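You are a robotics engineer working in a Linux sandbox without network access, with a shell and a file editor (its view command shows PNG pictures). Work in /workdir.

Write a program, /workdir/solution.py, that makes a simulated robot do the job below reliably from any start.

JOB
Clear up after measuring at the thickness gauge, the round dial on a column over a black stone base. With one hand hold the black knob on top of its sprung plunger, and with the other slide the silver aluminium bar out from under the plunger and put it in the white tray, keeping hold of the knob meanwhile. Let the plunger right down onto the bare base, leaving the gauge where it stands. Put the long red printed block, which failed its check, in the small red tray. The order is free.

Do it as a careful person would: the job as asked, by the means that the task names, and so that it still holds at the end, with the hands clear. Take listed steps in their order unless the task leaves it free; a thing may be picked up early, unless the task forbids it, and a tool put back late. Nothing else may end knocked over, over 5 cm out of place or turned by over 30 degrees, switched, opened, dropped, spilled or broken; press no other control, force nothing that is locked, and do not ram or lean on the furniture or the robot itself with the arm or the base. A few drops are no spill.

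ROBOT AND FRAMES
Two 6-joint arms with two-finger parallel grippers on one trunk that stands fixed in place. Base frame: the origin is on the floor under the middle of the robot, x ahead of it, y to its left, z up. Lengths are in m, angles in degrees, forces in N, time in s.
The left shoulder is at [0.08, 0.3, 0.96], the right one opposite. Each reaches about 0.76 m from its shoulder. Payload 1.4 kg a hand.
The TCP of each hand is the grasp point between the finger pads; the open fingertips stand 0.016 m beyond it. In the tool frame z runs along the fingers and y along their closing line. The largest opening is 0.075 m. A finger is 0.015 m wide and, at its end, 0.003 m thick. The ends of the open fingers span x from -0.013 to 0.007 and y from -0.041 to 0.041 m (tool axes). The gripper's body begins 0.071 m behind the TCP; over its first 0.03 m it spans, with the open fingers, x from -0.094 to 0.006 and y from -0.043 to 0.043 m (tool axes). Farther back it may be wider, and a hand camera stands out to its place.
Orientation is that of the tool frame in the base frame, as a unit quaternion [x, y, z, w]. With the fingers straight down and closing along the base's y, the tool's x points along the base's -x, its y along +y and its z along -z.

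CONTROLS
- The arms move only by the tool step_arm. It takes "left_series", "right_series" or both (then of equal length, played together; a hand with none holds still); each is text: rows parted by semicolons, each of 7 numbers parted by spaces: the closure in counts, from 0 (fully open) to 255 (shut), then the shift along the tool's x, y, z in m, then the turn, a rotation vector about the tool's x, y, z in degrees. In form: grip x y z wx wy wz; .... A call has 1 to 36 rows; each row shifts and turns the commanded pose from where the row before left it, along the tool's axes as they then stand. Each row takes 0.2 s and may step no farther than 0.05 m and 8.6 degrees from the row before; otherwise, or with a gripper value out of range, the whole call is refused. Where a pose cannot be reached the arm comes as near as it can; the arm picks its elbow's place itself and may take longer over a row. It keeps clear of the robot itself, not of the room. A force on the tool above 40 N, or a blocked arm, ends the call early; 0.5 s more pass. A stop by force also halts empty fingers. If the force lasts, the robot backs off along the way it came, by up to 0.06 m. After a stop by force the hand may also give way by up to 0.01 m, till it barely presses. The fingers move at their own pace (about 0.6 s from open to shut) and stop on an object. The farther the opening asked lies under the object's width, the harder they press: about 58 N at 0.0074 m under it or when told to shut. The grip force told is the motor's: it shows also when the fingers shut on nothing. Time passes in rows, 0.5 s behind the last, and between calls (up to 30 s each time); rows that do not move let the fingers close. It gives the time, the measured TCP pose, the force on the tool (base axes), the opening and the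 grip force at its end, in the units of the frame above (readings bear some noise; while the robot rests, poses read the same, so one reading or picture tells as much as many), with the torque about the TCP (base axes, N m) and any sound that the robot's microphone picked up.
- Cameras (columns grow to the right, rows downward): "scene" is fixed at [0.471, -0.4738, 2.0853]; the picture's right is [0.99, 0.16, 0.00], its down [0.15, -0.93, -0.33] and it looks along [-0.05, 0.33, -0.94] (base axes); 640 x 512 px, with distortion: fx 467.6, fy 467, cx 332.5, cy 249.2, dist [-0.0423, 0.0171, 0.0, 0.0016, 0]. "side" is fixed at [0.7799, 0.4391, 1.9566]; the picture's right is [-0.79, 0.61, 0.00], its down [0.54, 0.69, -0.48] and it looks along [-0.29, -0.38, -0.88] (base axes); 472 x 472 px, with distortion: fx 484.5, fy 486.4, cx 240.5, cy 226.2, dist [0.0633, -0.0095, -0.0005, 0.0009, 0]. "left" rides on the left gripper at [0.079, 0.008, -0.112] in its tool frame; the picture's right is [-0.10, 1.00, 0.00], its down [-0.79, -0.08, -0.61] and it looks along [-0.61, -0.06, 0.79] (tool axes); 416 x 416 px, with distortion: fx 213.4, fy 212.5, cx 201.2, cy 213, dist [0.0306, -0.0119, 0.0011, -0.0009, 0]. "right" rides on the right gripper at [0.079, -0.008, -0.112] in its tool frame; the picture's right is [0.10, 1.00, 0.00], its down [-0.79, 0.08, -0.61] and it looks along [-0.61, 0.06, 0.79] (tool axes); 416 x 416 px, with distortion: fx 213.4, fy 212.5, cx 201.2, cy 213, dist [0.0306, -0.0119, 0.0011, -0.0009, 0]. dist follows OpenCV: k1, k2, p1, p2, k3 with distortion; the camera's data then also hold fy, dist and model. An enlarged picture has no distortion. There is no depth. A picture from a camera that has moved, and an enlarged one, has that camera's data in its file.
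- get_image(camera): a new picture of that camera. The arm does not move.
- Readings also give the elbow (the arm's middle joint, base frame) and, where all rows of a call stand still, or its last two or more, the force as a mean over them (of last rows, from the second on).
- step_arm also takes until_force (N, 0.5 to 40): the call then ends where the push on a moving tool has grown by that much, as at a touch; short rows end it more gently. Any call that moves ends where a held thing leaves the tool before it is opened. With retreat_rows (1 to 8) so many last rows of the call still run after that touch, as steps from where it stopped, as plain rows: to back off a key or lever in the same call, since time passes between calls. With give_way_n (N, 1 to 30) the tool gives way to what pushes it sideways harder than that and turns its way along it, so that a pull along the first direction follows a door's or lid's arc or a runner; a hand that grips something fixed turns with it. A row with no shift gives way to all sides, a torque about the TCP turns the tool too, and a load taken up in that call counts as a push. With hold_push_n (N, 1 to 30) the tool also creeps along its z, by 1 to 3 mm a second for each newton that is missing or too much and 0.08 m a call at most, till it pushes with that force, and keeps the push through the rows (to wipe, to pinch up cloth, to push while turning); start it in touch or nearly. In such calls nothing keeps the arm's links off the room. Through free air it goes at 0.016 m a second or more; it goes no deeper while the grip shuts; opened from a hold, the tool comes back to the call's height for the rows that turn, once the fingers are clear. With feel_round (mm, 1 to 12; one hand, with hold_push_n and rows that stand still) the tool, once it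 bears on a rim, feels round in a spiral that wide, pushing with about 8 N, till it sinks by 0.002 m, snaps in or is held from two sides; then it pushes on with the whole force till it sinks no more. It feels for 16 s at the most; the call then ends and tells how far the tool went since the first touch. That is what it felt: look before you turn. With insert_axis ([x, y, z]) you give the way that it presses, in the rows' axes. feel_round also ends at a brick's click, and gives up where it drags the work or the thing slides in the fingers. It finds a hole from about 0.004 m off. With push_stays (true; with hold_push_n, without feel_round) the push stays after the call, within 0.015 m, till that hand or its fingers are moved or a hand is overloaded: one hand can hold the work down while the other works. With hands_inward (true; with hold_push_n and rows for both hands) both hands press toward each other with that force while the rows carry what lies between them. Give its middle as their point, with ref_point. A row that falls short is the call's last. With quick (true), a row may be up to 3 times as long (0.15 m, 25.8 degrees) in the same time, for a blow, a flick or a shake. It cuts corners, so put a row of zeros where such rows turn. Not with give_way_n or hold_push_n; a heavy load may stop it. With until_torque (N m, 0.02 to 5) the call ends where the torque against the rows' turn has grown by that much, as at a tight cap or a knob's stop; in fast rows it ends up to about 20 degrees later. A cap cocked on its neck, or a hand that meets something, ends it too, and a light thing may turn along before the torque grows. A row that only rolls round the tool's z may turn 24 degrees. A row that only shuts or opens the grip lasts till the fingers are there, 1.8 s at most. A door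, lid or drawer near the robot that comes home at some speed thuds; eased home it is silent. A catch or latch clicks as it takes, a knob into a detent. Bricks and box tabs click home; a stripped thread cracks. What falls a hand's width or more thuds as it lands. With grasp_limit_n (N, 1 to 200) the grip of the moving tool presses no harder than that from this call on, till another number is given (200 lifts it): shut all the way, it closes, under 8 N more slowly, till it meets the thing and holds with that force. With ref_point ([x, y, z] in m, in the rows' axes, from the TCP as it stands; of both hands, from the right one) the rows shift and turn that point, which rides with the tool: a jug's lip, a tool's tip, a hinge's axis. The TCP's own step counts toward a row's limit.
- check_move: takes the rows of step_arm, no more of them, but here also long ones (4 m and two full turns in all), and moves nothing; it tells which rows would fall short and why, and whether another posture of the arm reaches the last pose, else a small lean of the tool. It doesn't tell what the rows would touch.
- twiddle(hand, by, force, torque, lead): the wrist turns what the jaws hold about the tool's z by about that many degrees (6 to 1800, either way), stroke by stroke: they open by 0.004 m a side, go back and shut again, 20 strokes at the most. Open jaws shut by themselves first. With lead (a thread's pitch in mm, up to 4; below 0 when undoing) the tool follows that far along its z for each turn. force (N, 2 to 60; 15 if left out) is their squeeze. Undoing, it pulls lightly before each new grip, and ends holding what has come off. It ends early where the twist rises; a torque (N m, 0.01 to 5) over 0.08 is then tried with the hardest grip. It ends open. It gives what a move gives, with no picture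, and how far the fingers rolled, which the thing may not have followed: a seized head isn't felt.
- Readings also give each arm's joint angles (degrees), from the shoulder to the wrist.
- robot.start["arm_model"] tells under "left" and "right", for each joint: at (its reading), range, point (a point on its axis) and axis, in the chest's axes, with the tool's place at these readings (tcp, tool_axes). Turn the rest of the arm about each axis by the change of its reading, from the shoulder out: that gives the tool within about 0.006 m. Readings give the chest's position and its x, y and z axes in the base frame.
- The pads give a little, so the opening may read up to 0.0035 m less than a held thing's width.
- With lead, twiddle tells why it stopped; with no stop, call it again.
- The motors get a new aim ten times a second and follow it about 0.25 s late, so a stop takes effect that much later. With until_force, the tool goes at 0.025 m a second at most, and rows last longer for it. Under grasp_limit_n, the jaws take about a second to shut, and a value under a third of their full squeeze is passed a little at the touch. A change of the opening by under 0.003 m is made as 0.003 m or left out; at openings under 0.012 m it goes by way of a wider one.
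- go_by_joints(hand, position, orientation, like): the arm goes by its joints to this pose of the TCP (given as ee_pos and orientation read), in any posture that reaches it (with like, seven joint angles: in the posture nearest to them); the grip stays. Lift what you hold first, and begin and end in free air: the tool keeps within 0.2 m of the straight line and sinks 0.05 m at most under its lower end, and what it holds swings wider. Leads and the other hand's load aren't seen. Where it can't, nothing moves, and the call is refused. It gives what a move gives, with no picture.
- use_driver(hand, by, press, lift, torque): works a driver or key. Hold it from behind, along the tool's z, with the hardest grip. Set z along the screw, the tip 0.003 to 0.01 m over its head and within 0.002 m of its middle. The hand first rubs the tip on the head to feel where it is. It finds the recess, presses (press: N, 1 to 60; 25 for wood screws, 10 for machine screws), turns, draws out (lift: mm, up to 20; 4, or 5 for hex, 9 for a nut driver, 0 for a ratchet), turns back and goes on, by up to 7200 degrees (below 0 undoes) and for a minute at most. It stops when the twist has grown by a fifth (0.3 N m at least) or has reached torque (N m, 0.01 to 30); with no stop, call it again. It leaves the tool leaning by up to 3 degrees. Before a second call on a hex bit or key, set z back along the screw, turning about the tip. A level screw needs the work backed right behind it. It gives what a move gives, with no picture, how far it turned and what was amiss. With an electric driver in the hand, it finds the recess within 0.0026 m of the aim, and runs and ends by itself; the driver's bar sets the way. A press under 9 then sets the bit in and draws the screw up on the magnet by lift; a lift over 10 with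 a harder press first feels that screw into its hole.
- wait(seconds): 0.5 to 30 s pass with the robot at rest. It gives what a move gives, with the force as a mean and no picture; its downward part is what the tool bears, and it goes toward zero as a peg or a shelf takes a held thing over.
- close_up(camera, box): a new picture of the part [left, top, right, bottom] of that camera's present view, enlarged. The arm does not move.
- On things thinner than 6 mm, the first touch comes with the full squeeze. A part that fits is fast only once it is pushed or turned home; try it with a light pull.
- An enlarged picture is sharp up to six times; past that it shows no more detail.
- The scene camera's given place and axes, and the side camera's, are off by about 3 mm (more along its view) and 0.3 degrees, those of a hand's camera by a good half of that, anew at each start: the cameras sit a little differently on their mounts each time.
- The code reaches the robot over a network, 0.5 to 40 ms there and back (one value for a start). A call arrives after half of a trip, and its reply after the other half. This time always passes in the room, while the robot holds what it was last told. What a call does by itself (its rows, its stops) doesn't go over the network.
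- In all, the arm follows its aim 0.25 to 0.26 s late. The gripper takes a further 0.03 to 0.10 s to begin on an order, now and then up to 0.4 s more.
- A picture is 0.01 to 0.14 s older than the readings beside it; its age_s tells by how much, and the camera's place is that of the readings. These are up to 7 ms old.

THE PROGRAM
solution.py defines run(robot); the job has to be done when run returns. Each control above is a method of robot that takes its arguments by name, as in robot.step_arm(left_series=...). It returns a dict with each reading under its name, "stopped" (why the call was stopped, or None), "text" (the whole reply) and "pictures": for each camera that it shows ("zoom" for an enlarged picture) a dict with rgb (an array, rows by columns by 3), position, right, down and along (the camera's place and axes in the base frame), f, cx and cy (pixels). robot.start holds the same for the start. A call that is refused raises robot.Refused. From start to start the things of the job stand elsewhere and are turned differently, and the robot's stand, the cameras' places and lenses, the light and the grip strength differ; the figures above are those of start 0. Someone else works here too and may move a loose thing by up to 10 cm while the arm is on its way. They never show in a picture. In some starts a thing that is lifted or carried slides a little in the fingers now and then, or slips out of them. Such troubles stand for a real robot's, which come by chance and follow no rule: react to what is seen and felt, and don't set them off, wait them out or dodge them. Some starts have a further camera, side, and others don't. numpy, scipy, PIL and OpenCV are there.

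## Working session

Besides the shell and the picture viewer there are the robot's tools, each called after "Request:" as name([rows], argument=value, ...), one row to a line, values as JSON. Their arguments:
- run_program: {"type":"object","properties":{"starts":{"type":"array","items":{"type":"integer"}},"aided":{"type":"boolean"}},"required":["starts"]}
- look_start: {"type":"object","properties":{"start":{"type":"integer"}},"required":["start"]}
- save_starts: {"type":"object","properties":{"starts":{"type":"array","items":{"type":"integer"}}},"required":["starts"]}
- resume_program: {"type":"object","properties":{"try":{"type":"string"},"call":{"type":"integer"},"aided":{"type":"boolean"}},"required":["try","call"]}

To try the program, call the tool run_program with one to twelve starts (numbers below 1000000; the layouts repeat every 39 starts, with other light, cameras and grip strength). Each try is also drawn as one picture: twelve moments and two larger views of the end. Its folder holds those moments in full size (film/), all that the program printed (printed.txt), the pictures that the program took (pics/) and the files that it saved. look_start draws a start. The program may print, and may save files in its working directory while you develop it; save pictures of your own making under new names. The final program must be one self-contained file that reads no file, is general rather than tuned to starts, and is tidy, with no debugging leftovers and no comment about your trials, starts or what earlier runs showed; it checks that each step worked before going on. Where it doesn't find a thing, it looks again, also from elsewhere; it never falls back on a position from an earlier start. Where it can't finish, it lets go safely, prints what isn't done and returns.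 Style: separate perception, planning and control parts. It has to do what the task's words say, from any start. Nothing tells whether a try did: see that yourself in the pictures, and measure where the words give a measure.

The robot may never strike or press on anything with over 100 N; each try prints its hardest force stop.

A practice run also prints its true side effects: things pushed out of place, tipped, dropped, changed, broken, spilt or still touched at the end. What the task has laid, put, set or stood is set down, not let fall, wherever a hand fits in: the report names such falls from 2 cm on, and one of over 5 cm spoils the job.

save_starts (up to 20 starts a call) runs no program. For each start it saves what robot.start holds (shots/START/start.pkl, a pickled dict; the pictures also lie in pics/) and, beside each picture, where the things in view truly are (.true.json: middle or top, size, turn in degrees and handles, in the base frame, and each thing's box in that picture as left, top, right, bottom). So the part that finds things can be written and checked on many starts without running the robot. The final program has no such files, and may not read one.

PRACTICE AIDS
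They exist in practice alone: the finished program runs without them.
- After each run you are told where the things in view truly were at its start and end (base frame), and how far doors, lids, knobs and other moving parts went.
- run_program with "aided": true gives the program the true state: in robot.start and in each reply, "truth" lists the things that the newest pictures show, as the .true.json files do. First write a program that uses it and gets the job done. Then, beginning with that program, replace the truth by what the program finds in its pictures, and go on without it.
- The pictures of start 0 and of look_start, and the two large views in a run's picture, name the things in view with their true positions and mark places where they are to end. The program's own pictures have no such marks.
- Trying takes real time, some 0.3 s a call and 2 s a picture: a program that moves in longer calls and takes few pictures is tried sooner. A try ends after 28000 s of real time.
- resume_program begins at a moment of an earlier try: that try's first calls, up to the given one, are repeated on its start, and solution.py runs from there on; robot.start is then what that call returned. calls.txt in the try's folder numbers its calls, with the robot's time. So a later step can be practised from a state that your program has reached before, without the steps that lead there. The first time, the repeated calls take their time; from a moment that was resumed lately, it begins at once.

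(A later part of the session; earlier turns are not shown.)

```bash
cd /workdir/dev; sed -n 1,380p src/60_job.py
```

```text
# ======================================================================================
# Control: the skills
# ======================================================================================

FIRM_GRIP, LIGHT_GRIP = 40, 20     # N


class Worker:
    """What one hand can do with the help of the eyes."""

    def __init__(self, hand, eyes):
        self.hand, self.eyes = hand, eyes
        self.mate = None           # the worker of the other hand
        self.width = None          # of what it holds
        self.knob = None           # while it holds the knob: its pose with the plunger right down
        self.baffled = False       # whether its last look found nothing
        self.missed = set()        # names of the trays that it has failed to find under its load

    # ---- getting about

    def space(self, *ignored):
        return Space(self.eyes.others(*ignored), self.eyes.bench, self.eyes.rig.other(self.hand).spheres())

    def travel(self, q):
        """Goes to a posture clear of everything; with a load, as low as it can."""
        hand = self.hand
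        if joint_room(q) < 0:
            raise Setback(f"the {hand.side} arm does not reach that far")
        way = (hand.arm, hand.joints, q, hand.shape(), self.space())
        if hand.load:
            hand.move(low_path(*way) or find_path(*way, 0.012) or any_path(*way), CARRY)
            self.check_load()
        else:
            hand.move(any_path(*way), TRAVEL)

    def withdraw(self):
        hand, space = self.hand, self.space()
        if space.clearance(hand.arm, hand.joints, hand.shape()) < (0.008 if hand.load else 0.02):
            hand.move(way_out(hand.arm, hand.joints, hand.shape(), space), SLOW)

    def depart(self, shift):
        """Glides away from a place by a shift or, if the arm cannot, by some other way out."""
        hand = self.hand
        path = straight_path(hand.arm, hand.joints, shifted(hand.pose, shift))
        hand.move(path or way_out(hand.arm, hand.joints, hand.shape(), self.space()), SLOW)

    def park(self, swing=-30):
        self.withdraw()
        self.travel(at_rest(swing))

    # ---- looking

    def locate(self, kind):
        """Finds a thing from above; if need be with the arms out of the way, or with the hands'
        own cameras."""
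        if self.eyes.confirm(kind):
            return
        if self.hand.load:
            self.eyes.rig.wait(1.5)
            if self.eyes.find(kind):
                return
            self.stop_over(None)
        crew = [worker for worker in (self, self.mate) if worker.knob is None and not worker.hand.load]
        for swing in (0, -40, 25):
            for worker in crew:
                with contextlib.suppress(Setback):
                    worker.park(swing)
            if self.eyes.find(kind):
                return
        if not any(worker.scout(kind) for worker in crew):
            raise Lost(f"the {kind.name} is not to be seen")

    def scout(self, kind):
        """Whether the hand's camera finds a thing from one of its lookouts, and again from close by."""
        hand, eyes = self.hand, self.eyes
        hand.open()
        for q in lookouts(hand.arm, self.space(kind)):
            with contextlib.suppress(Setback):
                self.travel(q)
                if eyes.search(kind, hand.side):
                    point = eyes[kind].middle
                    return bool(self.view(point, hand.arm.heading_to(point), 55, kind, spread=0.008))
            eyes.doubt(kind)
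        self.park()
        return False

    def inspect(self, kind):
        """Looks from close by for a thing that may have fallen, or been knocked aside."""
        eyes, point = self.eyes, self.eyes[kind].middle
        near = [other for other in eyes.others(PLUNGER, BLOCK, BAR) if other.distance(point[None])[0] < 0.06]
        q = viewpoint(self.hand.arm, point, self.hand.arm.heading_to(point), 75, self.space())
        if q is None:
            return False
        self.hand.open()
        self.travel(q)
        for other in near:
            eyes.look(self.hand, other, spread=0.003)
        return eyes.look_round(self.hand, kind, 0.021, SURE) or eyes.look_round(self.hand, kind, 0.054, SURE)

    def trace(self, kind):
        """Finds the block or the bar, which may lie on or in another thing, or lean against it."""
        eyes = self.eyes
        if eyes.knows(kind) and not eyes.trusts(kind) and self.inspect(kind):
            return
        if not (eyes.trusts(kind) and eyes.bearers(kind)):
            self.locate(kind)
            if eyes.bearers(kind) and not self.inspect(kind):
                raise Setback(f"the {kind.name} is not to be made out")

    def look(self, *kinds, spread=0.002):
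        """Gives those of the things that the hand's camera finds; the first has to be among them.
        If one look after another fails, it is the calibration that has been led astray."""
        seen = self.eyes.look(self.hand, *kinds, spread=spread)
        if not seen:
            if self.baffled:
                self.hand.calibration.unlearn()
            self.eyes.rig.wait(2)
            seen = self.eyes.look(self.hand, *kinds, spread=spread + 0.003)
        self.baffled = not seen
        if not seen:
            self.eyes.doubt(kinds[0])
            raise Setback(f"the {kinds[0].name} is not where it was")
        return seen

    def view(self, point, heading, pitch, *kinds, spread=0.003):
        """Looks at things from a distance."""
        self.travel(viewpoint(self.hand.arm, point, heading, pitch, self.space()))
        return self.look(*kinds, spread=spread)

    def align(self, wanted, tolerances, *kinds):
        """Looks and corrects until the hand is seen to be at the pose that wanted() gives."""
        hand = self.hand
        for _ in range(6):
            goal = wanted()
            weights = strictness(goal, *tolerances)
            if max(np.divide(apart(hand.pose, goal), (CREEP, 3))) > 1:
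                hand.creep(goal, weights, 0)
            hand.settle(goal, 1.3 * weights)
            self.look(*kinds, spread=0.001)
            if hand.miss(wanted(), weights) <= 1:
                return
        if hand.miss(wanted(), weights) > 2:
            raise Setback(f"the {hand.side} hand does not line up with the {kinds[0].name}")

    def descend(self, corners, tolerances, near_enough):
        """Creeps down through some poses. Where the hand stays above its way, it ends over the
        last pose if it is near enough to that, and else goes back up."""
        hand, corners, sag = self.hand, [self.hand.pose, *corners], self.hand.sag
        stops = [between(a, b, share) for a, b in zip(corners, corners[1:])
                 for share in np.linspace(0, 1, max(round(apart(a, b)[0] / CREEP), 1) + 1)[1:]]
        end = stops[-1]
        for stop in stops:
            hand.creep(stop, strictness(stop, *tolerances, 0.003), 1)
            if hand.pose[2, 3] > stop[2, 3] + 0.005:
                hand.relax(sag)
                if hand.pose[2, 3] > end[2, 3] + near_enough:
                    hand.glide(corners[0])
                    raise Setback(f"something is in the way of the {hand.side} hand")
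                end = shifted(end, (hand.pose[2, 3] - end[2, 3]) * Z)
                break
        hand.settle(end, strictness(end, *tolerances, 0.003), 1)

    # ---- picking and placing

    def take(self, kind, grasp, force=FIRM_GRIP):
        hand = self.hand
        hand.shut(force)
        if not hand.grips(grasp.width):
            self.eyes.doubt(kind)
            raise Setback(f"the {kind.name} is not squarely between the fingers")
        hand.load, self.width = gripped(self.eyes[kind], hand.pose, grasp), grasp.width
        self.eyes.forget(kind)

    def check_load(self):
        if not self.hand.grips(self.width):
            raise Setback(f"the {self.hand.load.name} has slipped out of the fingers")

    def fallen(self):
        """The load as it comes to lie if it leaves the fingers now."""
        held = self.hand.held
        return held.resting() if len(held.walls) else next(resting_places(held, self.eyes.others(held), 0))

    def let_go(self, room):
        self.check_load()
        self.eyes.keep(self.fallen())
        self.hand.open(self.width + room)

    def reach_down(self, grasp, *scene):
        """Brings the open fingers down round the last of these things, which lies in the first."""
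        hand, eyes, kind = self.hand, self.eyes, scene[-1]
        above = GRIP_DEPTH + HOVER + max(BENCH + brim(scene[0]) - apply(eyes[kind].pose, eyes[kind].size * Z)[2], 0)
        across = np.clip((grasp.opening - grasp.width) / 6, 0.0008, 0.002)

        def over(height):
            T = eyes[kind].pose @ grasp.tool
            return shifted(T, height * (Z - T[2, 1] * T[:3, 1]))

        hand.open(grasp.opening)
        self.travel(hand.arm.joints(over(above + HOVER / 2)))
        self.look(*scene)
        self.align(lambda: over(above), (0.003, across, 0.003), *scene)
        self.descend([over(0)], (0.003, 1.5 * across), 0.006)

    def pick(self, kind, tray):
        """Takes a lying thing, in a way that serves for the tray."""
        hand, eyes = self.hand, self.eyes

        def choose(near=None):
            grasp = choose_grasp(hand.arm, eyes[kind], eyes[tray], self.space(kind), near)
            if grasp is None:
                raise OutOfReach(f"the {kind.name} or the {tray.name} is out of reach")
            return grasp

        scene = eyes.bearers(kind) + [kind]
        if scene[0].name != tray.name:
            self.locate(tray)
        first = choose()
        hand.open()
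        if kind not in self.view(eyes[kind].middle, *heading_and_pitch(eyes[kind].pose @ first.tool), *scene):
            eyes.doubt(kind)
            raise Setback(f"the {kind.name} is not where it was")
        if scene[0].name != tray.name and not eyes.confirm(tray):
            raise Setback(f"the {tray.name} is not where it was")
        grasp = choose(near=eyes[kind].pose @ first.tool)
        self.reach_down(grasp, *scene)
        self.take(kind, grasp)
        if scene[0].name == GAUGE.name:
            self.withdraw()
        else:
            self.depart((brim(scene[0]) + 0.008) * Z)

    def nudge(self, kind):
        """Pushes a thing that cannot be taken where it lies on the bench to a place where it can."""
        hand, eyes, point = self.hand, self.eyes, self.eyes[kind].middle
        hand.open()
        self.view(point, hand.arm.heading_to(point), 45, kind)
        push = not eyes.bearers(kind) and choose_push(hand.arm, eyes[kind], self.space(kind))
        if not push:
            raise Setback(f"the {kind.name} is out of reach")
        self.reach_down(Grasp(push.tool, 0, 0), kind)
        eyes.keep(push.outcome)
        eyes.doubt(kind)
        hand.creep(shifted(hand.pose, push.shift), strictness(hand.pose, 0.004, 0.004, 0.003), 0)
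        self.depart(0.035 * Z - 0.1 * push.shift)

    def clear_rim(self, tray):
        """Raises a load that has slipped and hangs so low that it may have pushed the tray."""
        droop = BENCH + tray.size[2] + HOVER - self.hand.held.corners()[:, 2].min()
        if droop > HOVER / 3:
            self.eyes.handled.add(tray.name)
            self.depart((droop + HOVER / 2) * Z)

    def carry_over(self, tray, T):
        """Brings the load over a tray; if that has gone, the hand goes back to clear the view.
        A tray that is missed again may have been pushed by the load."""
        hand, eyes, start, stood = self.hand, self.eyes, self.hand.pose, self.eyes[tray].pose
        self.travel(hand.arm.joints(T))
        with contextlib.suppress(Setback):
            self.look(tray, spread=0.003)
        self.clear_rim(tray)
        if apart(eyes[tray].pose, stood)[0] > 0.025:
            eyes.doubt(tray)
        if not eyes.trusts(tray):
            (eyes.handled if tray.name in self.missed else self.missed).add(tray.name)
            self.travel(hand.arm.joints(shifted(start, max(hand.pose[2, 3] - start[2, 3], 0) * Z)))
            raise Setback(f"the {tray.name} is not where it was")

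    def lay(self, tray):
        """Lays the load in a tray; False if it is not held in a way that serves for that."""
        hand, eyes, kind = self.hand, self.eyes, self.hand.load

        def plan(near=None):
            berth, cost = placement(hand.arm, hand.load, self.width, eyes[tray], self.space(), near)
            return berth if cost < (AWKWARD if near is None else 2 * AWKWARD) else None

        def tool(load_pose, height=0.0):
            return shifted(eyes[tray].pose @ load_pose @ inverse(hand.load.pose), height * Z)

        berth = plan()
        if berth:
            self.carry_over(tray, tool(berth.entry, 1.6 * HOVER))
            berth = plan(near=tool(berth.release))
        if berth is None:
            return False
        self.align(lambda: tool(berth.entry, HOVER), (*berth.tolerance, 0.003), tray)
        self.check_load()
        self.descend([tool(berth.entry), tool(berth.release)], 1.3 * np.array(berth.tolerance), 0.01)
        if berth.snug and hand.pose[2, 3] < tool(berth.release)[2, 3] - 0.002:
            self.lift_to(tool(berth.release)[2, 3])
        self.let_go(EASE_OFF if berth.snug else LET_GO)
        eyes.doubt(kind)
        (self.work_free_of if berth.snug else self.rise_from)(tray)
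        return True

    def lift_to(self, height):
        T = self.hand.pose
        self.hand.creep(shifted(T, (height - T[2, 3]) * Z), strictness(T, 0.003, 0.002, 0.002), 2)

    def work_free_of(self, tray):
        """Rises from a snug tray. If the fingers are wedged in it, it is set down again; they
        close on what lies in it, and let that go from higher up."""
        hand, low = self.hand, self.hand.pose
        self.rise_from(tray)
        for height in (0.008, 0.012, 0.016):
            if not self.eyes.hangs_on(hand, tray, low):
                return
            hand.creep(low, strictness(low, 0.003, 0.003, 0.002), 2)
            hand.shut(LIGHT_GRIP)
            self.lift_to(low[2, 3] + height)
            hand.open(self.width + EASE_OFF)
            self.rise_from(tray)

    def rise_from(self, tray):
        hand = self.hand
        clear = max(BENCH + tray.size[2], hand.pose[2, 3] - 0.004) + 0.025
        hand.creep(shifted(hand.pose, 0.012 * Z), strictness(hand.pose, 0.003, 0.002, 0.005), 0)
        for _ in range(3):
            self.depart((clear - hand.pose[2, 3]) * Z)
            if hand.pose[2, 3] > clear - 0.01:
                return

    def stop_over(self, tray):
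        """Sets the load down on the bench; given a tray, so that it can be taken anew for that."""
        hand = self.hand
        T, _ = stopover(hand.arm, hand.load, tray and self.eyes[tray], self.space(), hand.held.middle)
        if T is None:
            raise OutOfReach(f"there is no good place for the {hand.load.name}")
        self.travel(hand.arm.joints(shifted(T, 0.025 * Z)))
        hand.creep(shifted(T, -0.003 * Z), strictness(T, 0.004, 0.004, 0.003), 1)
        self.let_go(0.02)
        self.withdraw()

    def put(self, kind, tray):
        """One go at getting a thing into a tray, from wherever it is now."""
        hand, eyes, stopovers = self.hand, self.eyes, 0
        for _ in range(4):
            if hand.load:
                self.locate(tray)
            if not hand.load:
                self.trace(kind)
                if eyes.knows(tray) and lies_in(eyes[kind], eyes[tray]):
                    return
                self.pick(kind, tray)
            if self.lay(tray):
                self.look(tray, spread=0.003)
                if eyes.look_round(hand, kind, 0.021, CERTAIN) and lies_in(eyes[kind], eyes[tray]):
                    return
                eyes.doubt(kind)
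            elif stopovers < 2:
                self.stop_over(tray)
                stopovers += 1
            else:
                raise OutOfReach(f"the {tray.name} is too far off")
        raise Setback(f"the {kind.name} does not lie in the {tray.name}")

    def lift_tray_to(self, T):
        """Carries the tray, level, to over a pose of the tool; held up on the way, it goes back."""
        hand, arm = self.hand, self.hand.arm
        path = level_path(arm, *(arm.joints(shifted(end, TRAY_LIFT * Z)) for end in (hand.pose, T)),
                          hand.shape(), self.space())
        path = path and [hand.joints, *path]
        try:
            hand.move(path, CARRY)
        except Setback:
            if path and hand.grips(self.width):
                reached = np.abs(np.array(path) - hand.joints).max(1).argmin()
                hand.move([hand.joints, *path[reached::-1]], CARRY)
            raise
        self.check_load()

    def move_tray(self, tray, offset):
        """Pinches a wall of a tray and slides it to a pose, given in the frame of its home; round
        what is in the way, it is carried."""
        hand, eyes = self.hand, self.eyes

        def goal():
            return eyes.home(tray) @ offset

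        def choose():
            grasp, _ = wall_grasp(hand.arm, eyes[tray], goal(), self.space(tray))
```

```bash
cd /workdir/dev; sed -n 380,749p src/60_job.py
```

```text
            grasp, _ = wall_grasp(hand.arm, eyes[tray], goal(), self.space(tray))
            if grasp is None:
                raise Setback(f"the {tray.name} is out of reach")
            return grasp

        heading, pitch = heading_and_pitch(eyes[tray].pose @ choose().tool)
        hand.open()
        self.withdraw()
        self.view(eyes[tray].middle, heading, pitch, tray)
        grasp = choose()
        self.reach_down(grasp, tray)
        stood = eyes[tray]
        contents = [thing for thing in eyes.others(tray) if is_over(thing, stood)]
        place = goal()
        eyes.handled.add(tray.name)
        lifted = needs_lifting(stood, place, self.space(tray))
        self.take(tray, grasp, FIRM_GRIP if lifted else LIGHT_GRIP)
        try:
            eyes.forget(*contents)
            T = shifted(place @ inverse(hand.held.pose) @ hand.pose, 0.001 * Z)
            if lifted:
                self.lift_tray_to(T)
            hand.creep(T, strictness(T, 0.003, 0.003, 0.002), 3)
        finally:
            eyes.keep(self.fallen())
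            eyes.keep(*(thing.at(eyes[tray].pose @ inverse(stood.pose) @ thing.pose) for thing in contents))
            hand.open(WALL_GAP - 0.008)
        self.rise_from(tray)
        self.look(tray, spread=0.004)
        if max(np.divide(apart(eyes[tray].pose, place), (0.015, 10))) > 1:
            raise Setback(f"the {tray.name} has not come along")

    # ---- the knob

    def choose_grip(self):
        grip, _ = knob_grasp(self.hand.arm, self.eyes[PLUNGER], self.space(PLUNGER))
        if grip is None:
            raise Setback("the knob is out of reach")
        return grip

    def spheres_at_knob(self):
        return self.hand.arm.spheres(self.hand.arm.joints(self.choose_grip()), hand_spheres(KNOB_WIDTH))

    def hold_knob(self):
        hand, eyes, grip = self.hand, self.eyes, self.choose_grip()

        def knob(back=0.0):
            T, _ = knob_pose(hand.arm, eyes[PLUNGER], grip[:3, :3])
            if T is None:
                raise Setback("the knob is out of reach")
            return shifted(T, -back * T[:3, 2])

        hand.open()
        self.withdraw()
        self.view(eyes[GAUGE].middle + 0.02 * Z, heading_and_pitch(grip)[0], 42, *eyes.gauge_parts())
        self.travel(hand.arm.joints(knob(0.045)))
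        self.look(GAUGE, PLUNGER)
        hand.glide(knob())
        self.look(GAUGE, PLUNGER)
        self.align(knob, (0.003, 0.001, 0.002), GAUGE, PLUNGER)
        if apply(inverse(hand.pose) @ eyes[PLUNGER].pose, KNOB_HEIGHT * Z)[2] > KNOB_REACH:
            raise Setback("the fingertips do not get round the knob")
        hand.shut(LIGHT_GRIP)
        if not hand.grips(KNOB_WIDTH):
            raise Setback("the knob is not between the fingers")
        self.knob = shifted(hand.pose, (BENCH + STONE - eyes[PLUNGER].pose[2, 3]) * Z)

    def move_plunger(self, height):
        """Moves the plunger's foot toward a height over the base; gives the height that it got to."""
        hand, goal = self.hand, shifted(self.knob, height * Z)
        self.check_knob()
        hand.creep(goal, strictness(goal, 0.002, 0.0015, 0.002), 3)
        self.check_knob()
        reached = hand.pose[2, 3] - self.knob[2, 3]
        self.eyes.keep(plunger_on(self.eyes[GAUGE].pose, reached))
        return reached

    def check_knob(self):
        if not self.hand.grips(KNOB_WIDTH):
            raise Setback("the knob has slipped out of the fingers")

    def plunger_rest(self):
        """The height over the base of what lies under the plunger."""
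        under = apply(self.eyes[GAUGE].pose, [(PLUNGER_X, 0, STONE + 0.01)])
        return BAR.size[2] if self.eyes.knows(BAR) and self.eyes[BAR].distance(under)[0] < 0.003 else 0.0

    def lower_plunger(self):
        """Lowers the plunger until it bears on what is under it, lets go, and gives the height
        that it is then seen at."""
        rest = self.plunger_rest()
        for beyond in (0.005, 0.01):
            if self.move_plunger(rest - beyond) > rest - beyond + 0.0025:
                break
        self.leave_knob()
        self.look(GAUGE, PLUNGER, spread=0.003)
        return self.eyes[PLUNGER].pose[2, 3] - BENCH - STONE

    def leave_knob(self):
        self.hand.open()
        self.knob = None
        self.eyes.keep(plunger_on(self.eyes[GAUGE].pose, self.plunger_rest()))
        self.depart(-0.05 * self.hand.pose[:3, 2])

    # ---- the bar on the gauge

    def choose_end(self):
        grasp, _ = end_grasp(self.hand.arm, self.eyes[BAR], self.eyes[GAUGE], self.space(BAR))
        if grasp is None:
            raise Setback("the bar is out of reach")
        return grasp

    def reach_for_bar(self):
        """Brings the open fingers round the end of the bar; gives the grasp."""
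        hand, eyes = self.hand, self.eyes
        T = eyes[BAR].pose @ self.choose_end().tool
        hand.open()
        self.view(T[:3, 3], *heading_and_pitch(T), GAUGE, BAR, PLUNGER)
        grasp = self.choose_end()
        hand.open(grasp.opening)
        self.travel(hand.arm.joints(shifted(backed(eyes[BAR].pose @ grasp.tool, 0.035), 0.008 * Z)))
        return self.close_in()

    def close_in(self):
        hand, eyes = self.hand, self.eyes
        self.look(GAUGE, BAR, PLUNGER)
        grasp = self.choose_end()
        if grasp.opening > hand.opening + 0.003:
            hand.open(grasp.opening)
        self.align(lambda: eyes[BAR].pose @ grasp.tool, (0.002, 0.0015, 0.002), GAUGE, BAR, PLUNGER)
        return grasp

    def take_end(self, grasp):
        """Turns the bar into line with the open fingers, takes it and sees how it sits in them."""
        hand, eyes = self.hand, self.eyes
        T, bar = swept(hand.arm, eyes[BAR], hand.pose)
        if bar is not eyes[BAR]:
            eyes.keep(bar)
            hand.creep(T, strictness(T, 0.002, 0.003, 0.002), 2)
        self.take(BAR, grasp)
        eyes.look(hand, GAUGE, PLUNGER)

    def slide_bar_out(self, grasp):
        """Draws the bar as far as the base bears it, takes it anew nearer to its middle and draws
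        it clear of the plunger."""
        hand, eyes = self.hand, self.eyes
        self.take_end(grasp)
        shift = last_rest(hand.held, eyes[GAUGE], np.cross(Z, hand.pose[:3, 1]))
        if shift is not None:
            hand.creep(shifted(hand.pose, shift + 0.002 * Z), strictness(hand.pose, 0.003, 0.002, 0.002), 2)
            self.let_go(0.02)
            self.take_end(self.close_in())
        drawing, leaving = way_off(hand.arm, hand.pose, hand.held, eyes[PLUNGER], self.space())
        hand.creep(shifted(hand.pose, drawing), strictness(hand.pose, 0.003, 0.002, 0.002), 0)
        self.depart(leaving)

    # ---- after a setback

    def recover(self):
        """Opens fingers that have lost what they held, and gets clear of things."""
        hand = self.hand
        if self.knob is not None:
            if not hand.grips(KNOB_WIDTH):
                self.leave_knob()
            return
        if hand.closure == 255 and not (hand.load and hand.grips(self.width)):
            if hand.load:
                self.eyes.keep(self.fallen())
                self.eyes.doubt(hand.load)
            hand.open(hand.opening + 0.025)
        self.withdraw()

    def stand_down(self):
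        """Gently gives up whatever the hand still holds."""
        if self.knob is not None:
            self.lower_plunger()
        elif self.hand.load:
            self.stop_over(None)


# ======================================================================================
# The job
# ======================================================================================

class Job:
    def __init__(self, robot):
        self.rig = Rig(robot)
        self.eyes = Eyes(self.rig)
        self.workers = left, right = [Worker(hand, self.eyes) for hand in self.rig.hands.values()]
        left.mate, right.mate = right, left

    def persist(self, step, *arguments, tries=5):
        """Carries out a step, anew after whatever cuts it short. Gives the last reason if all tries
        fail, or if a thing stays lost."""
        reasons = []
        while len(reasons) < tries and sum(isinstance(reason, Lost) for reason in reasons) < 3:
            try:
                step(*arguments)
                return None
            except Exception as setback:
                reasons.append(setback)
            for worker in self.workers:
                with contextlib.suppress(Setback):
                    worker.recover()
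        return reasons[-1]

    def nearest(self, *kinds):
        """The worker that has the shortest reach to all of these things."""
        places = [self.eyes[kind].middle for kind in kinds if self.eyes.knows(kind)]
        return min(self.workers, key=lambda worker: max(
            (np.linalg.norm(place - worker.hand.arm.root) for place in places), default=0))

    def survey(self):
        """Draws the arms back and finds the gauge, and with it the bench; notes the other things."""
        for hand in self.rig.hands.values():
            hand.move([hand.joints, at_rest(hand.joints[0])], TRAVEL)
        self.workers[-1].locate(GAUGE)
        self.eyes.bench = self.eyes[GAUGE].pose @ pose(place=-GAUGE.size[0] / 2 * X)
        for kind in (RED_TRAY, BLOCK, WHITE_TRAY):
            self.eyes.find(kind)

    def mover(self, tray, goal):
        """The free worker for which it is easiest to move a tray to a pose, and the cost."""
        free = [worker for worker in self.workers if worker.knob is None]
        return cheapest([(0, worker) for worker in free],
                        lambda worker: wall_grasp(worker.hand.arm, self.eyes[tray], goal, worker.space(tray))[1])

    def bring(self, tray, goal):
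        worker, _ = self.mover(tray, goal)
        if worker is None:
            raise Setback(f"the {tray.name} is out of reach")
        worker.move_tray(tray, inverse(self.eyes.home(tray)) @ goal)
        worker.park()

    def fetch(self, tray, arm, loads, space, hindrance=lambda tray: 0):
        """Has a tray brought to where an arm can lay one of the loads in it."""
        for places in (near_places, far_places):
            options = serving(places, arm, self.eyes[tray], self.eyes.home(tray), loads, space)
            goal, _ = cheapest(options, lambda T: hindrance(tray.at(T)) + self.mover(tray, T)[1] / 4, 1.5)
            if goal is not None:
                return self.bring(tray, goal)
        raise Setback(f"the {tray.name} cannot be brought within reach")

    def stow(self, worker, kind, tray):
        """One go at getting a thing into its tray; if need be, one or the other is moved first."""
        try:
            worker.put(kind, tray)
        except OutOfReach:
            worker.stand_down()
            loads = sorted(grasps(worker.hand.arm, self.eyes[kind], worker.space(kind)), key=lambda way: way[0])
            if loads:
                self.fetch(tray, worker.hand.arm, loads[:24], worker.space(tray))
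            else:
                worker.nudge(kind)
            worker.put(kind, tray)

    def astray(self, tray):
        """Whether a tray that a hand may have moved is seen from above to be out of place."""
        if tray.name not in self.eyes.handled:
            return False
        for worker in self.workers:
            worker.stand_down()
            worker.park()
        self.eyes.doubt(tray)
        self.nearest(tray).locate(tray)
        return not in_place(self.eyes[tray].pose, self.eyes.home(tray))

    def put_back(self, tray):
        if not self.astray(tray):
            return
        worker, home = self.nearest(tray), self.eyes.home(tray)
        options = home_places(worker.hand.arm, self.eyes[tray], home, worker.space(tray))
        goal, _ = cheapest(options, lambda T: self.mover(tray, T)[1], 1.5)
        self.bring(tray, home if goal is None else goal)
        if self.astray(tray):
            raise Setback(f"the {tray.name} is not back in its place")

    def clear_block(self):
        """One go at getting the block into its tray, which cannot be moved back once that fills it."""
        self.persist(self.put_back, RED_TRAY, tries=2)
        busy = [worker for worker in self.workers if worker.hand.load]
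        self.stow(busy[0] if busy else self.nearest(BLOCK, RED_TRAY), BLOCK, RED_TRAY)

    def ready_tray(self, holder, puller):
        """Sees to it that the bar, as it comes off the gauge, can be laid in the white tray, past
        the arm that holds the knob."""
        arm, eyes = puller.hand.arm, self.eyes
        tray, rest = eyes[WHITE_TRAY], Space(eyes.others(BAR, WHITE_TRAY), eyes.bench, holder.spheres_at_knob())

        def drawing(tray):
            return extraction(arm, eyes[BAR], eyes[GAUGE], rest.including(tray))

        cost, grasp, load = drawing(tray)
        farther = tray.at(shifted(tray.pose, 0.012 * turn(Z, arm.heading_to(tray.middle))[:, 0]))
        if grasp and placement(arm, load, grasp.width, farther, rest.including(farther))[1] > HANDY:
            self.fetch(WHITE_TRAY, arm, [(0, grasp, load)], rest, lambda tray: drawing(tray)[0] - cost)

    def cast(self):
        """Who holds the knob, and who takes the bar."""
        def cost(pair):
            holder, puller = pair
            return (knob_grasp(holder.hand.arm, self.eyes[PLUNGER], holder.space(PLUNGER))[1]
                    + AWKWARD * (puller is not self.nearest(WHITE_TRAY))
                    + end_grasp(puller.hand.arm, self.eyes[BAR], self.eyes[GAUGE], puller.space(BAR))[1])

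        pair, _ = cheapest([(0, pair) for pair in itertools.permutations(self.workers)], cost)
        if pair is None:
            raise Setback("the hands cannot reach both the knob and the bar")
        return pair

    def clear_gauge(self, holder, puller):
        """One go at getting the bar into its tray while the knob is held."""
        eyes = self.eyes
        if holder.knob is None:
            if not puller.hand.load:
                puller.park()
            puller.locate(WHITE_TRAY)
            if holder.plunger_rest():
                holder.locate(GAUGE)
                self.ready_tray(holder, puller)
            holder.hold_knob()
        if not puller.hand.load:
            puller.trace(BAR)
        if BAR in eyes.gauge_parts():
            grasp = puller.reach_for_bar()
            if holder.move_plunger(BAR.size[2] + KNOB_LIFT) < BAR.size[2] + KNOB_LIFT / 3:
                raise Setback("the plunger does not come up")
            puller.slide_bar_out(grasp)
        self.stow(puller, BAR, WHITE_TRAY)

    def finish_gauge(self, holder):
        if holder.knob is None:
            holder.hold_knob()
        if holder.lower_plunger() > 0.005:
            raise Setback("the plunger is not down on the base")

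    def report(self, what, setback):
        if setback:
            print(f"Not done: {what}, because {setback}.")
        return not setback

    def release_all(self):
        for worker in sorted(self.workers, key=lambda worker: worker.knob is not None):
            self.report(f"freeing the {worker.hand.side} hand", self.persist(worker.stand_down))

    def work(self):
        if not self.report("anything", self.persist(self.survey, tries=2)):
            return
        self.report("putting the block in the red tray", self.persist(self.clear_block, tries=10))
        self.release_all()
        try:
            holder, puller = self.cast()
        except Setback as setback:
            self.report("clearing the gauge", setback)
            return
        if self.report("putting the bar in the white tray", self.persist(self.clear_gauge, holder, puller, tries=10)):
            self.persist(puller.park)
            self.report("lowering the plunger", self.persist(self.finish_gauge, holder, tries=2))

    def run(self):
        try:
            self.work()
        finally:
            self.release_all()
            self.report("putting the white tray back", self.persist(self.put_back, WHITE_TRAY, tries=6))
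            for worker in self.workers:
                self.report(f"drawing back the {worker.hand.side} arm", self.persist(worker.park))


def run(robot):
    Job(robot).run()
```

```bash
cd /workdir/dev; cat w1.py; echo ------; cat w2.py; echo ------; cat dbg.py; echo -----; cat hooks.py; cat mk.sh
```

```text
from dbg import *
L=runlog('080_start929')['fits']
e=L[53];H=e['hands']['left']
bar=[T for n,T in e['bl'] if n=='bar'][0]
load=BAR.at(inverse(H[0])@bar)
d='/workdir/runs/079_start929/pics/'
def campose(p): return pose(p.axes.T,p.eye)
p0=loadpic(d+'000_left.png')
# camera in the tool frame, with the mount as measured in the rerun
pe=fitpic(e);C=inverse(H[0])@campose(pe)
def tilt(th): return np.degrees(np.arcsin(th.pose[2,0]*np.sign(th.pose[:3,0]@here[:3,2])))
ims=[]
for n in (200,213,218,224,228):
    p=loadpic(d+'%03d_zoom.png'%n);here=campose(p)@inverse(C)
    for finger in(-1,1):
        p.fill(p.covered,apply(here,finger_points(FINGER,0.0193,finger)))
    p.covered=cv2.dilate(p.covered,np.ones((7,7),np.uint8))
    held=load.at(here@load.pose)
    pad,across=apply(here,PAD),here[:3,1]
    firm,loose=(Freedoms([0],pad,np.kron(np.eye(2),here[:3,:3].T)*play[:,None]) for play in(FIRM_SEAT,LOOSE_SEAT))
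    fit=likeliest(p,[held],firm,[])
    print(n,'pitch %.1f'%heading_and_pitch(here)[1],'held tilt %.1f'%tilt(held),'firm %.2f/%d ev %.1f tilt %.1f'%(fit.support[0],fit.seen[0],fit.evidence,tilt(fit.things[0])))
    best=fit
    for t,s in SLIPS:
        g=held.at(shifted(swivel(pad,t,across)@held.pose,s*np.cross(across,Z)))
        f=Fit(p,[g],[loose],[]).solved(3)
        print('     guess',t,s,'%.2f/%d ev %.1f tilt %.1f'%(f.support[0],f.seen[0],f.evidence,tilt(f.things[0])),np.round(1000*(f.things[0].middle-held.middle)))
        if f.evidence>best.evidence: best=f
    ims+=[draw(p,fit.things),draw(p,best.things,col=(0,0,255))]
grid([i[i.shape[0]//2:,i.shape[1]//4:3*i.shape[1]//4] for i in ims],4,'/tmp/a.png',450)
------
from dbg import *
out=[]
for f in sorted(glob.glob('/workdir/runs/*/log.pkl')):
    if int(os.path.basename(os.path.dirname(f))[:3])<40: continue
    try: L=pickle.load(open(f,'rb'))['fits']
    except Exception: continue
    prev={}
    for k,e in enumerate(L):
        cam=e.get('cam')
        if cam not in('left','right'): continue
        H=e['hands'][cam]
        held=[(n,T) for n,T in e['bl'] if n in('bar','block') and KINDS[n].at(T).distance(apply(H[0],PAD)[None])[0]<0.012 and H[3]<0.0715 and min(abs(H[3]-w) for w in ((0.0193,) if n=='bar' else (0.0393,0.0693,0.0243)))<0.0015]
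        if not held: prev.pop(cam,None);continue
        n,T=held[0];load=inverse(H[0])@T
        if cam in prev and prev[cam][0]==n and prev[cam][2]!=e['t']:
            out.append(dict(run=f.split('/')[-2],k=k,e=e,name=n,prior=prev[cam][1],post=load))
        prev[cam]=(n,load,e['t'])
print(len(out),sum(o['name']=='bar' for o in out))
pickle.dump(out,open('/tmp/loads.pkl','wb'))
for o in out:
    d,a=apart(o['prior'],o['post'])
    if a>3 or d>0.005:
        t=tru(o['e'],o['name']);H=o['e']['hands'][o['e']['cam']][0]
        tl=lambda T:np.degrees(np.arcsin((H@T)[2,0]*np.sign(T[2,0])))
        print(o['run'],o['k'],o['name'],'d %.0f a %.0f'%(1e3*d,a),'tilt %.0f -> %.0f'%(tl(o['prior']),tl(o['post'])),'true',t and t.get('tilt'))
------
import sys,json,glob,pickle,time,os
import numpy as np,cv2
np.set_printoptions(precision=4,suppress=True,linewidth=170)
def source(upto='99'):
    return ''.join(open(f).read() for f in sorted(glob.glob('/workdir/dev/src/*.py')) if os.path.basename(f)[:2]<=upto)
exec(compile(source(),'solution_src','exec'),globals())
def loadpic(f):
    f=f.rsplit('.',1)[0] if f.endswith(('.png','.json')) else f
    d=json.load(open(f+'.json'));d['rgb']=cv2.imread(f+'.png')[:,:,::-1].copy();return Picture(d)
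def draw(pic,things,blockers=(),scale=2,im=None,col=(0,255,0)):
    if im is None:
        im=pic.rgb[:,:,::-1].copy();im[pic.covered>0]=(im[pic.covered>0]*0.7+np.array([70,30,0])).astype(np.uint8)
        im=cv2.resize(im,None,fx=scale,fy=scale,interpolation=cv2.INTER_CUBIC)
    if things:
        uv=Fit(pic,things,[],blockers).linearised(np.zeros(0),4)[0]
        for u,v in (uv+0.5)*scale-0.5: cv2.circle(im,(int(round(u*16)),int(round(v*16))),int(8*scale),col,-1,cv2.LINE_AA,4)
    return im
def grid(ims,cols,out,size=None):
    if size: ims=[cv2.resize(i,None,fx=size/max(i.shape[:2]),fy=size/max(i.shape[:2]),interpolation=cv2.INTER_AREA) for i in ims]
    h=max(i.shape[0] for i in ims);w=max(i.shape[1] for i in ims)
    ims=[np.pad(i,((0,h-i.shape[0]),(0,w-i.shape[1]),(0,0))) for i in ims]
    while len(ims)%cols: ims.append(np.zeros_like(ims[0]))
    cv2.imwrite(out,np.vstack([np.hstack(ims[i:i+cols]) for i in range(0,len(ims),cols)]))
def shot_truth(s):
    T={}
    for f in glob.glob(f'/workdir/shots/{s%39}/pics/*.true.json'):
        for t in json.load(open(f))['things']: T[t['name']]=t
    return T
def true_things(T):
    b=T['profile offcut'];k=T['thickness gauge lifting knob'];yaw=b['yaw']+90
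    g=np.array(k['centre'])-turn(Z,yaw)@[PLUNGER_X,0,0] if 'thickness gauge' not in T else T['thickness gauge']['centre']
    G=standing(g[0],g[1],yaw)
    o={'gauge':GAUGE.at(G),'plunger':PLUNGER.at(G@pose(place=(PLUNGER_X,0,STONE+k['now']))),'bar':BAR.at(standing(*b['centre'][:2],b['yaw'],b['foot_top_z'][0]))}
    for n,th,dy in(('flake tray',WHITE_TRAY,90),('rough printed block',BLOCK,90),('red parts tray',RED_TRAY,0)):
        o[th.name]=th.at(standing(*T[n]['centre'][:2],T[n]['yaw']+dy))
    return o
KINDS={k.name:k for k in(GAUGE,PLUNGER,BAR,BLOCK,WHITE_TRAY,RED_TRAY,FINGERS)}
def runlog(n):
    d=sorted(glob.glob('/workdir/runs/'+n+'*'))[-1];return pickle.load(open(d+'/log.pkl','rb'))
def fitpic(e):
    p=Picture(dict(rgb=cv2.imdecode(e['rgb'],1),position=e['eye'],right=e['axes'][0],down=e['axes'][1],along=e['axes'][2],f=e['f'],cx=e['centre'][0]+.5,cy=e['centre'][1]+.5));p.covered=cv2.imdecode(e['cov'],0);return p
th_=lambda l:[KINDS[n].at(T) for n,T in l]
def gam(im,g=0.6): return (255*(im/255.)**g).astype(np.uint8)
TN={'gauge':'thickness gauge','plunger':'thickness gauge lifting knob','bar':'profile offcut','white tray':'flake tray','block':'rough printed block','red tray':'red parts tray'}
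def tru(e,name):
    for t in e['truth'] or []:
        if t['name']==TN[name]: return t
def refit(e,sub={}):
    g=lambda l:[sub.get(n,KINDS.get(n)).at(T) for n,T in l]
    return Fit(fitpic(e),g(e['start']),[Freedoms(*f) for f in e['fr']],g(e['bl'])).solved()
-----


# ---------------- dev hooks
import pickle,time,traceback
np.set_printoptions(precision=4,suppress=True,linewidth=200)
_L={'follow':[],'fits':[],'pic':None,'n':0,'rig':None,'truth':None}
_F=open('log.txt','w');_print=print
def print(*a,**k):
    k.pop('file',None);_print(*a,file=_F,**k);_F.flush()
def _wrap(cls,name,after=None,before=None):
    old=getattr(cls,name)
    def new(self,*a,**k):
        if before: before(self,*a,**k)
        r=old(self,*a,**k)
        if after: after(self,r,*a,**k)
        return r
    setattr(cls,name,new)
def _t(): return '%6.1f'%_L['rig'].readings['t']
def _nm(a): return ','.join(getattr(x,'name',getattr(x,'side','')) for x in a if hasattr(x,'name') or hasattr(x,'side'))
class _Px:
    def __init__(s,r): s._r=r
    def __getattr__(s,n): return getattr(s._r,n)
    def close_up(s,**k):
        r=s._r.close_up(**k);t=r.get('truth')
        if isinstance(t,dict): t=t.get('things',t)
        _L['truth']=t;_L['cam']=k['camera'];return r
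def _rig(self,r,robot): _L['rig']=self;self.robot=_Px(robot)
_wrap(Rig,'__init__',_rig)
def _step(self,r,**k):
    ex=[f'{a}: {b}' for a,b in self.readings.items() if a=='stopped' and b or 'reach' in a or 'sound' in a or 'hear' in a]
    if r or ex: print(_t(),'  !!',r,ex)
_wrap(Rig,'step',_step)
def _fol(self,r,post):
    _L['follow'].append((self.side,_L['rig'].readings['t'],np.array(post),self.joints,self.way,self.sag.copy(),self.order,self.closure,_L['rig'].readings[self.side+'_contact_force']))
_wrap(Hand,'follow',_fol)
def _set0(self,*a,**k): _L['n']=len(_L['follow']);_L['m']=difference(self.pose,a[0])[0]
def _set(self,r,goal,w,*a,**k):
    if len(_L['follow'])>_L['n']: print(_t(),'   settle',self.side[0],len(_L['follow'])-_L['n'],np.round(1000*_L['m'],1),'->',np.round(1000*difference(self.pose,goal)[0],1),'%.1f'%self.miss(goal,w))
_wrap(Hand,'settle',_set,_set0)
def _cr0(self,goal,*a,**k): _L['c']=(len(_L['follow']),self.pose[:3,3],goal)
def _cr(self,r,goal,*a,**k):
    n,p,g=_L['c'];d=g[:3,3]-p;d/=np.linalg.norm(d)+1e-9;P=np.array([self.arm.tool(f[3])[:3,3]-p for f in _L['follow'][n:]]);off=P-np.outer(P@d,d)
    print(_t(),'   creep',self.side[0],len(P),'len %.0f'%(1000*np.linalg.norm(g[:3,3]-p)),'off',np.round(1000*np.linalg.norm(off,axis=1),1),'F',_L['rig'].readings[self.side+'_contact_force'])
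_wrap(Hand,'creep',_cr,_cr0)
def _grip(self,r,*a): print(_t(),'   grip',self.side[0],a,'%.1f'%(1000*self.opening),_L['rig'].readings[self.side+'_grip_force'])
_wrap(Hand,'shut',_grip)
def _op(self,r,*a): print(_t(),'   open',self.side[0],['%.1f'%(1e3*x) for x in a],'%.1f'%(1000*self.opening),_L['rig'].readings[self.side+'_grip_force'])
_wrap(Hand,'open',_op)
def _sol(self,r,*a):
    if _L.get('mute'): return
    p=self.picture;_L['last']=r
    uv=r.linearised(r.amounts,4)[0]
    im=p.rgb[:,:,::-1].copy();im[p.covered>0]=(im[p.covered>0]*0.8+np.array([50,20,0])).astype(np.uint8)
    for u,v in uv: cv2.circle(im,(int(u*16),int(v*16)),10,(0,255,0),-1,cv2.LINE_AA,4)
    for h in _L['rig'].hands.values():
        if h.load and _L['cam']==h.side:
            for u,v in Fit(p,[h.held],[],r.things).linearised(np.zeros(0),4)[0]: cv2.circle(im,(int(u*16),int(v*16)),10,(0,200,255),-1,cv2.LINE_AA,4)
    k=len(_L['fits']);cv2.putText(im,f'{k} {_t()} {r.things[0].name} {r.support[0]:.2f}',(4,16),0,0.55,(255,0,255),2)
    cv2.imwrite(f'fit{k:03d}.jpg',im)
    _L['fits'].append(dict(t=_L['rig'].readings['t'],rgb=cv2.imencode('.png',p.rgb)[1],cov=cv2.imencode('.png',p.covered)[1],eye=p.eye,axes=p.axes,f=p.f,centre=p.centre,start=[(t.name,t.pose) for t in self.start],end=[(t.name,t.pose) for t in r.things],fr=[(g.members,g.pivot,g.twists) for g in self.freedoms],bl=[(t.name,t.pose) for t in self.blockers],support=r.support,seen=r.seen,truth=_L['truth'],cam=_L['cam'],hands={n:(h.pose,h.read_pose,h.joints,h.opening) for n,h in _L['rig'].hands.items()}))
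_wrap(Fit,'solved',_sol)
_lik=likeliest
def likeliest(*a):
    _L['mute']=True;r=_lik(*a);_L['mute']=False;_L.setdefault('lik',[]).append(r);return r
_fi=fit_resting
def fit_resting(*a):
    _L['fi']=_fi(*a);return _L['fi']
def _ml0(self,hand,p): _L['h0']=hand.held;_L['lik']=[]
def _ml(self,r,hand,p):
    a,b=_L['h0'],hand.held;T=hand.pose;ax=np.array([np.cross(T[:3,1],Z),T[:3,1],Z])
    print(_t(),'   load',' '.join('%.2f/%d'%(F.support[0],F.seen[0]) for F in _L['lik']),np.round(1000*ax@(b.middle-a.middle),1),'%.1f'%apart(a.pose,b.pose)[1])
_wrap(Eyes,'measure_load',_ml,_ml0)
def _li(self,r,hand,kind,tray,*a):
    F=_L['fi']
    if F is None: return print(_t(),'  round none')
    _sol(F,F);print(_t(),f'  round#{len(_L["fits"])-1}',tray,r,'%.2f/%d'%(F.support[0],F.seen[0]),np.round(F.things[0].middle,3),'tilt %.0f'%np.degrees(np.arccos(min(F.things[0].pose[2,2],1))))
_wrap(Eyes,'look_round',_li)
def _lk0(self,hand,*a,**k): _L['p0']=hand.pose
def _lk(self,r,hand,*kinds,**k):
    F=_L['last'];sh,sp=difference(_L['p0'],hand.pose)
    print(_t(),f'  look#{len(_L["fits"])-1}',hand.side[0],_nm(kinds),len(r),np.round(F.support,2),F.seen,'corr',np.round(sh*1000,1),np.round(sp,1),'own',np.round(F.amounts[:-6],1))
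_wrap(Eyes,'look',_lk,_lk0)
def _ex(self,r,cam,g): print(_t(),f'  examine#{len(_L["fits"])-1}',cam,g.name,'%.2f'%r[1],np.round(r[0][0].middle,3),'%.0f'%yaw_of(r[0][0].pose),np.round(_L['last'].support,2))
_wrap(Eyes,'examine',_ex)
def _mm(self,r,hand): print(_t(),'  mount',hand.side,'%.2f'%_L['last'].score,None if hand.calibration.mount is None else np.round(1000*hand.calibration.mount[:3,3],1))
_wrap(Eyes,'measure_mount',_mm)
for _n in [n for n in vars(Worker) if not n.startswith('_') and n not in('space','travel','look','check_load','run','fallen','check_knob','plunger_rest','withdraw','choose_end')]:
    _wrap(Worker,_n,None,(lambda n:lambda self,*a,**k:print(_t(),n,self.hand.side[0],_nm(a)))(_n))
_rp=Job.report
def _rep(self,what,sb):
    if sb: _print('NOT DONE',what,sb)
    return _rp(self,what,sb)
Job.report=_rep
def _wf(name,show):
    old=globals()[name]
    def new(*a,**k):
        r=old(*a,**k)
        if r is not None and (type(r) is not tuple or r[0] is not None): print(_t(),'   plan',name,show(r))
        return r
    globals()[name]=new
_g=lambda g:'w%.0f o%.0f hp%s x%.0f'%(g.width*1e3,g.opening*1e3,np.round(heading_and_pitch(g.tool)),1e3*apply(g.tool,PAD)[0])
_wf('choose_grasp',_g);_wf('end_grasp',lambda r:_g(r[0])+' c%.1f'%r[1])
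_si=Setback.__init__
def _sb(self,*a): print(_t(),'SETBACK',*a);_print(_t(),str(a[0])[:90]);Exception.__init__(self,*a)
Setback.__init__=_sb
_pe=Job.persist
def _per(self,step,*a,**k):
    def guarded(*a):
        try: return step(*a)
        except Setback: raise
        except Exception as e: traceback.print_exc(file=_F);_print('FAULT',repr(e));raise
    return _pe(self,guarded,*a,**k)
Job.persist=_per
_run=run
def run(robot):
    t=time.time()
    try: _run(robot)
    except Exception as e: traceback.print_exc(file=_F);_print('CRASH',repr(e))
    finally:
        pickle.dump({k:_L[k] for k in('follow','fits')},open('log.pkl','wb'));print('real %.0f s, cpu %.0f'%(time.time()-t,time.process_time()))
def _ho0(self,*a): _L['lik']=[]
def _ho(self,r,hand,tray,since):
    F=_L['lik'][-1];_sol(F,F);print(_t(),f'  hangs#{len(_L["fits"])-1}',r,'%.2f/%d'%(F.support[0],F.seen[0]),'risen %.0f'%(1e3*(hand.pose[2,3]-since[2,3])),'tray z %.1f'%(1e3*(F.things[0].pose[2,3]-BENCH)),'pitch %.0f'%heading_and_pitch(hand.pose)[1])
_wrap(Eyes,'hangs_on',_ho,_ho0)
_wf('choose_push',lambda p:'tip%s hp%s sh%s -> %s %.0f'%(np.round(1e3*apply(p.tool,PAD)),np.round(heading_and_pitch(p.tool)),np.round(1e3*p.shift),np.round(p.outcome.middle,3),yaw_of(p.outcome.pose)))
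#!/bin/bash
cd /workdir/dev; if [ "$1" = final ]; then cat src/*.py > ../solution.py; elif [ "$1" = inject ]; then cat src/*.py hooks.py inject.py > ../solution.py; else cat src/*.py hooks.py > ../solution.py; fi; python -c "import ast;ast.parse(open('/workdir/solution.py').read())"; wc -l ../solution.py
```

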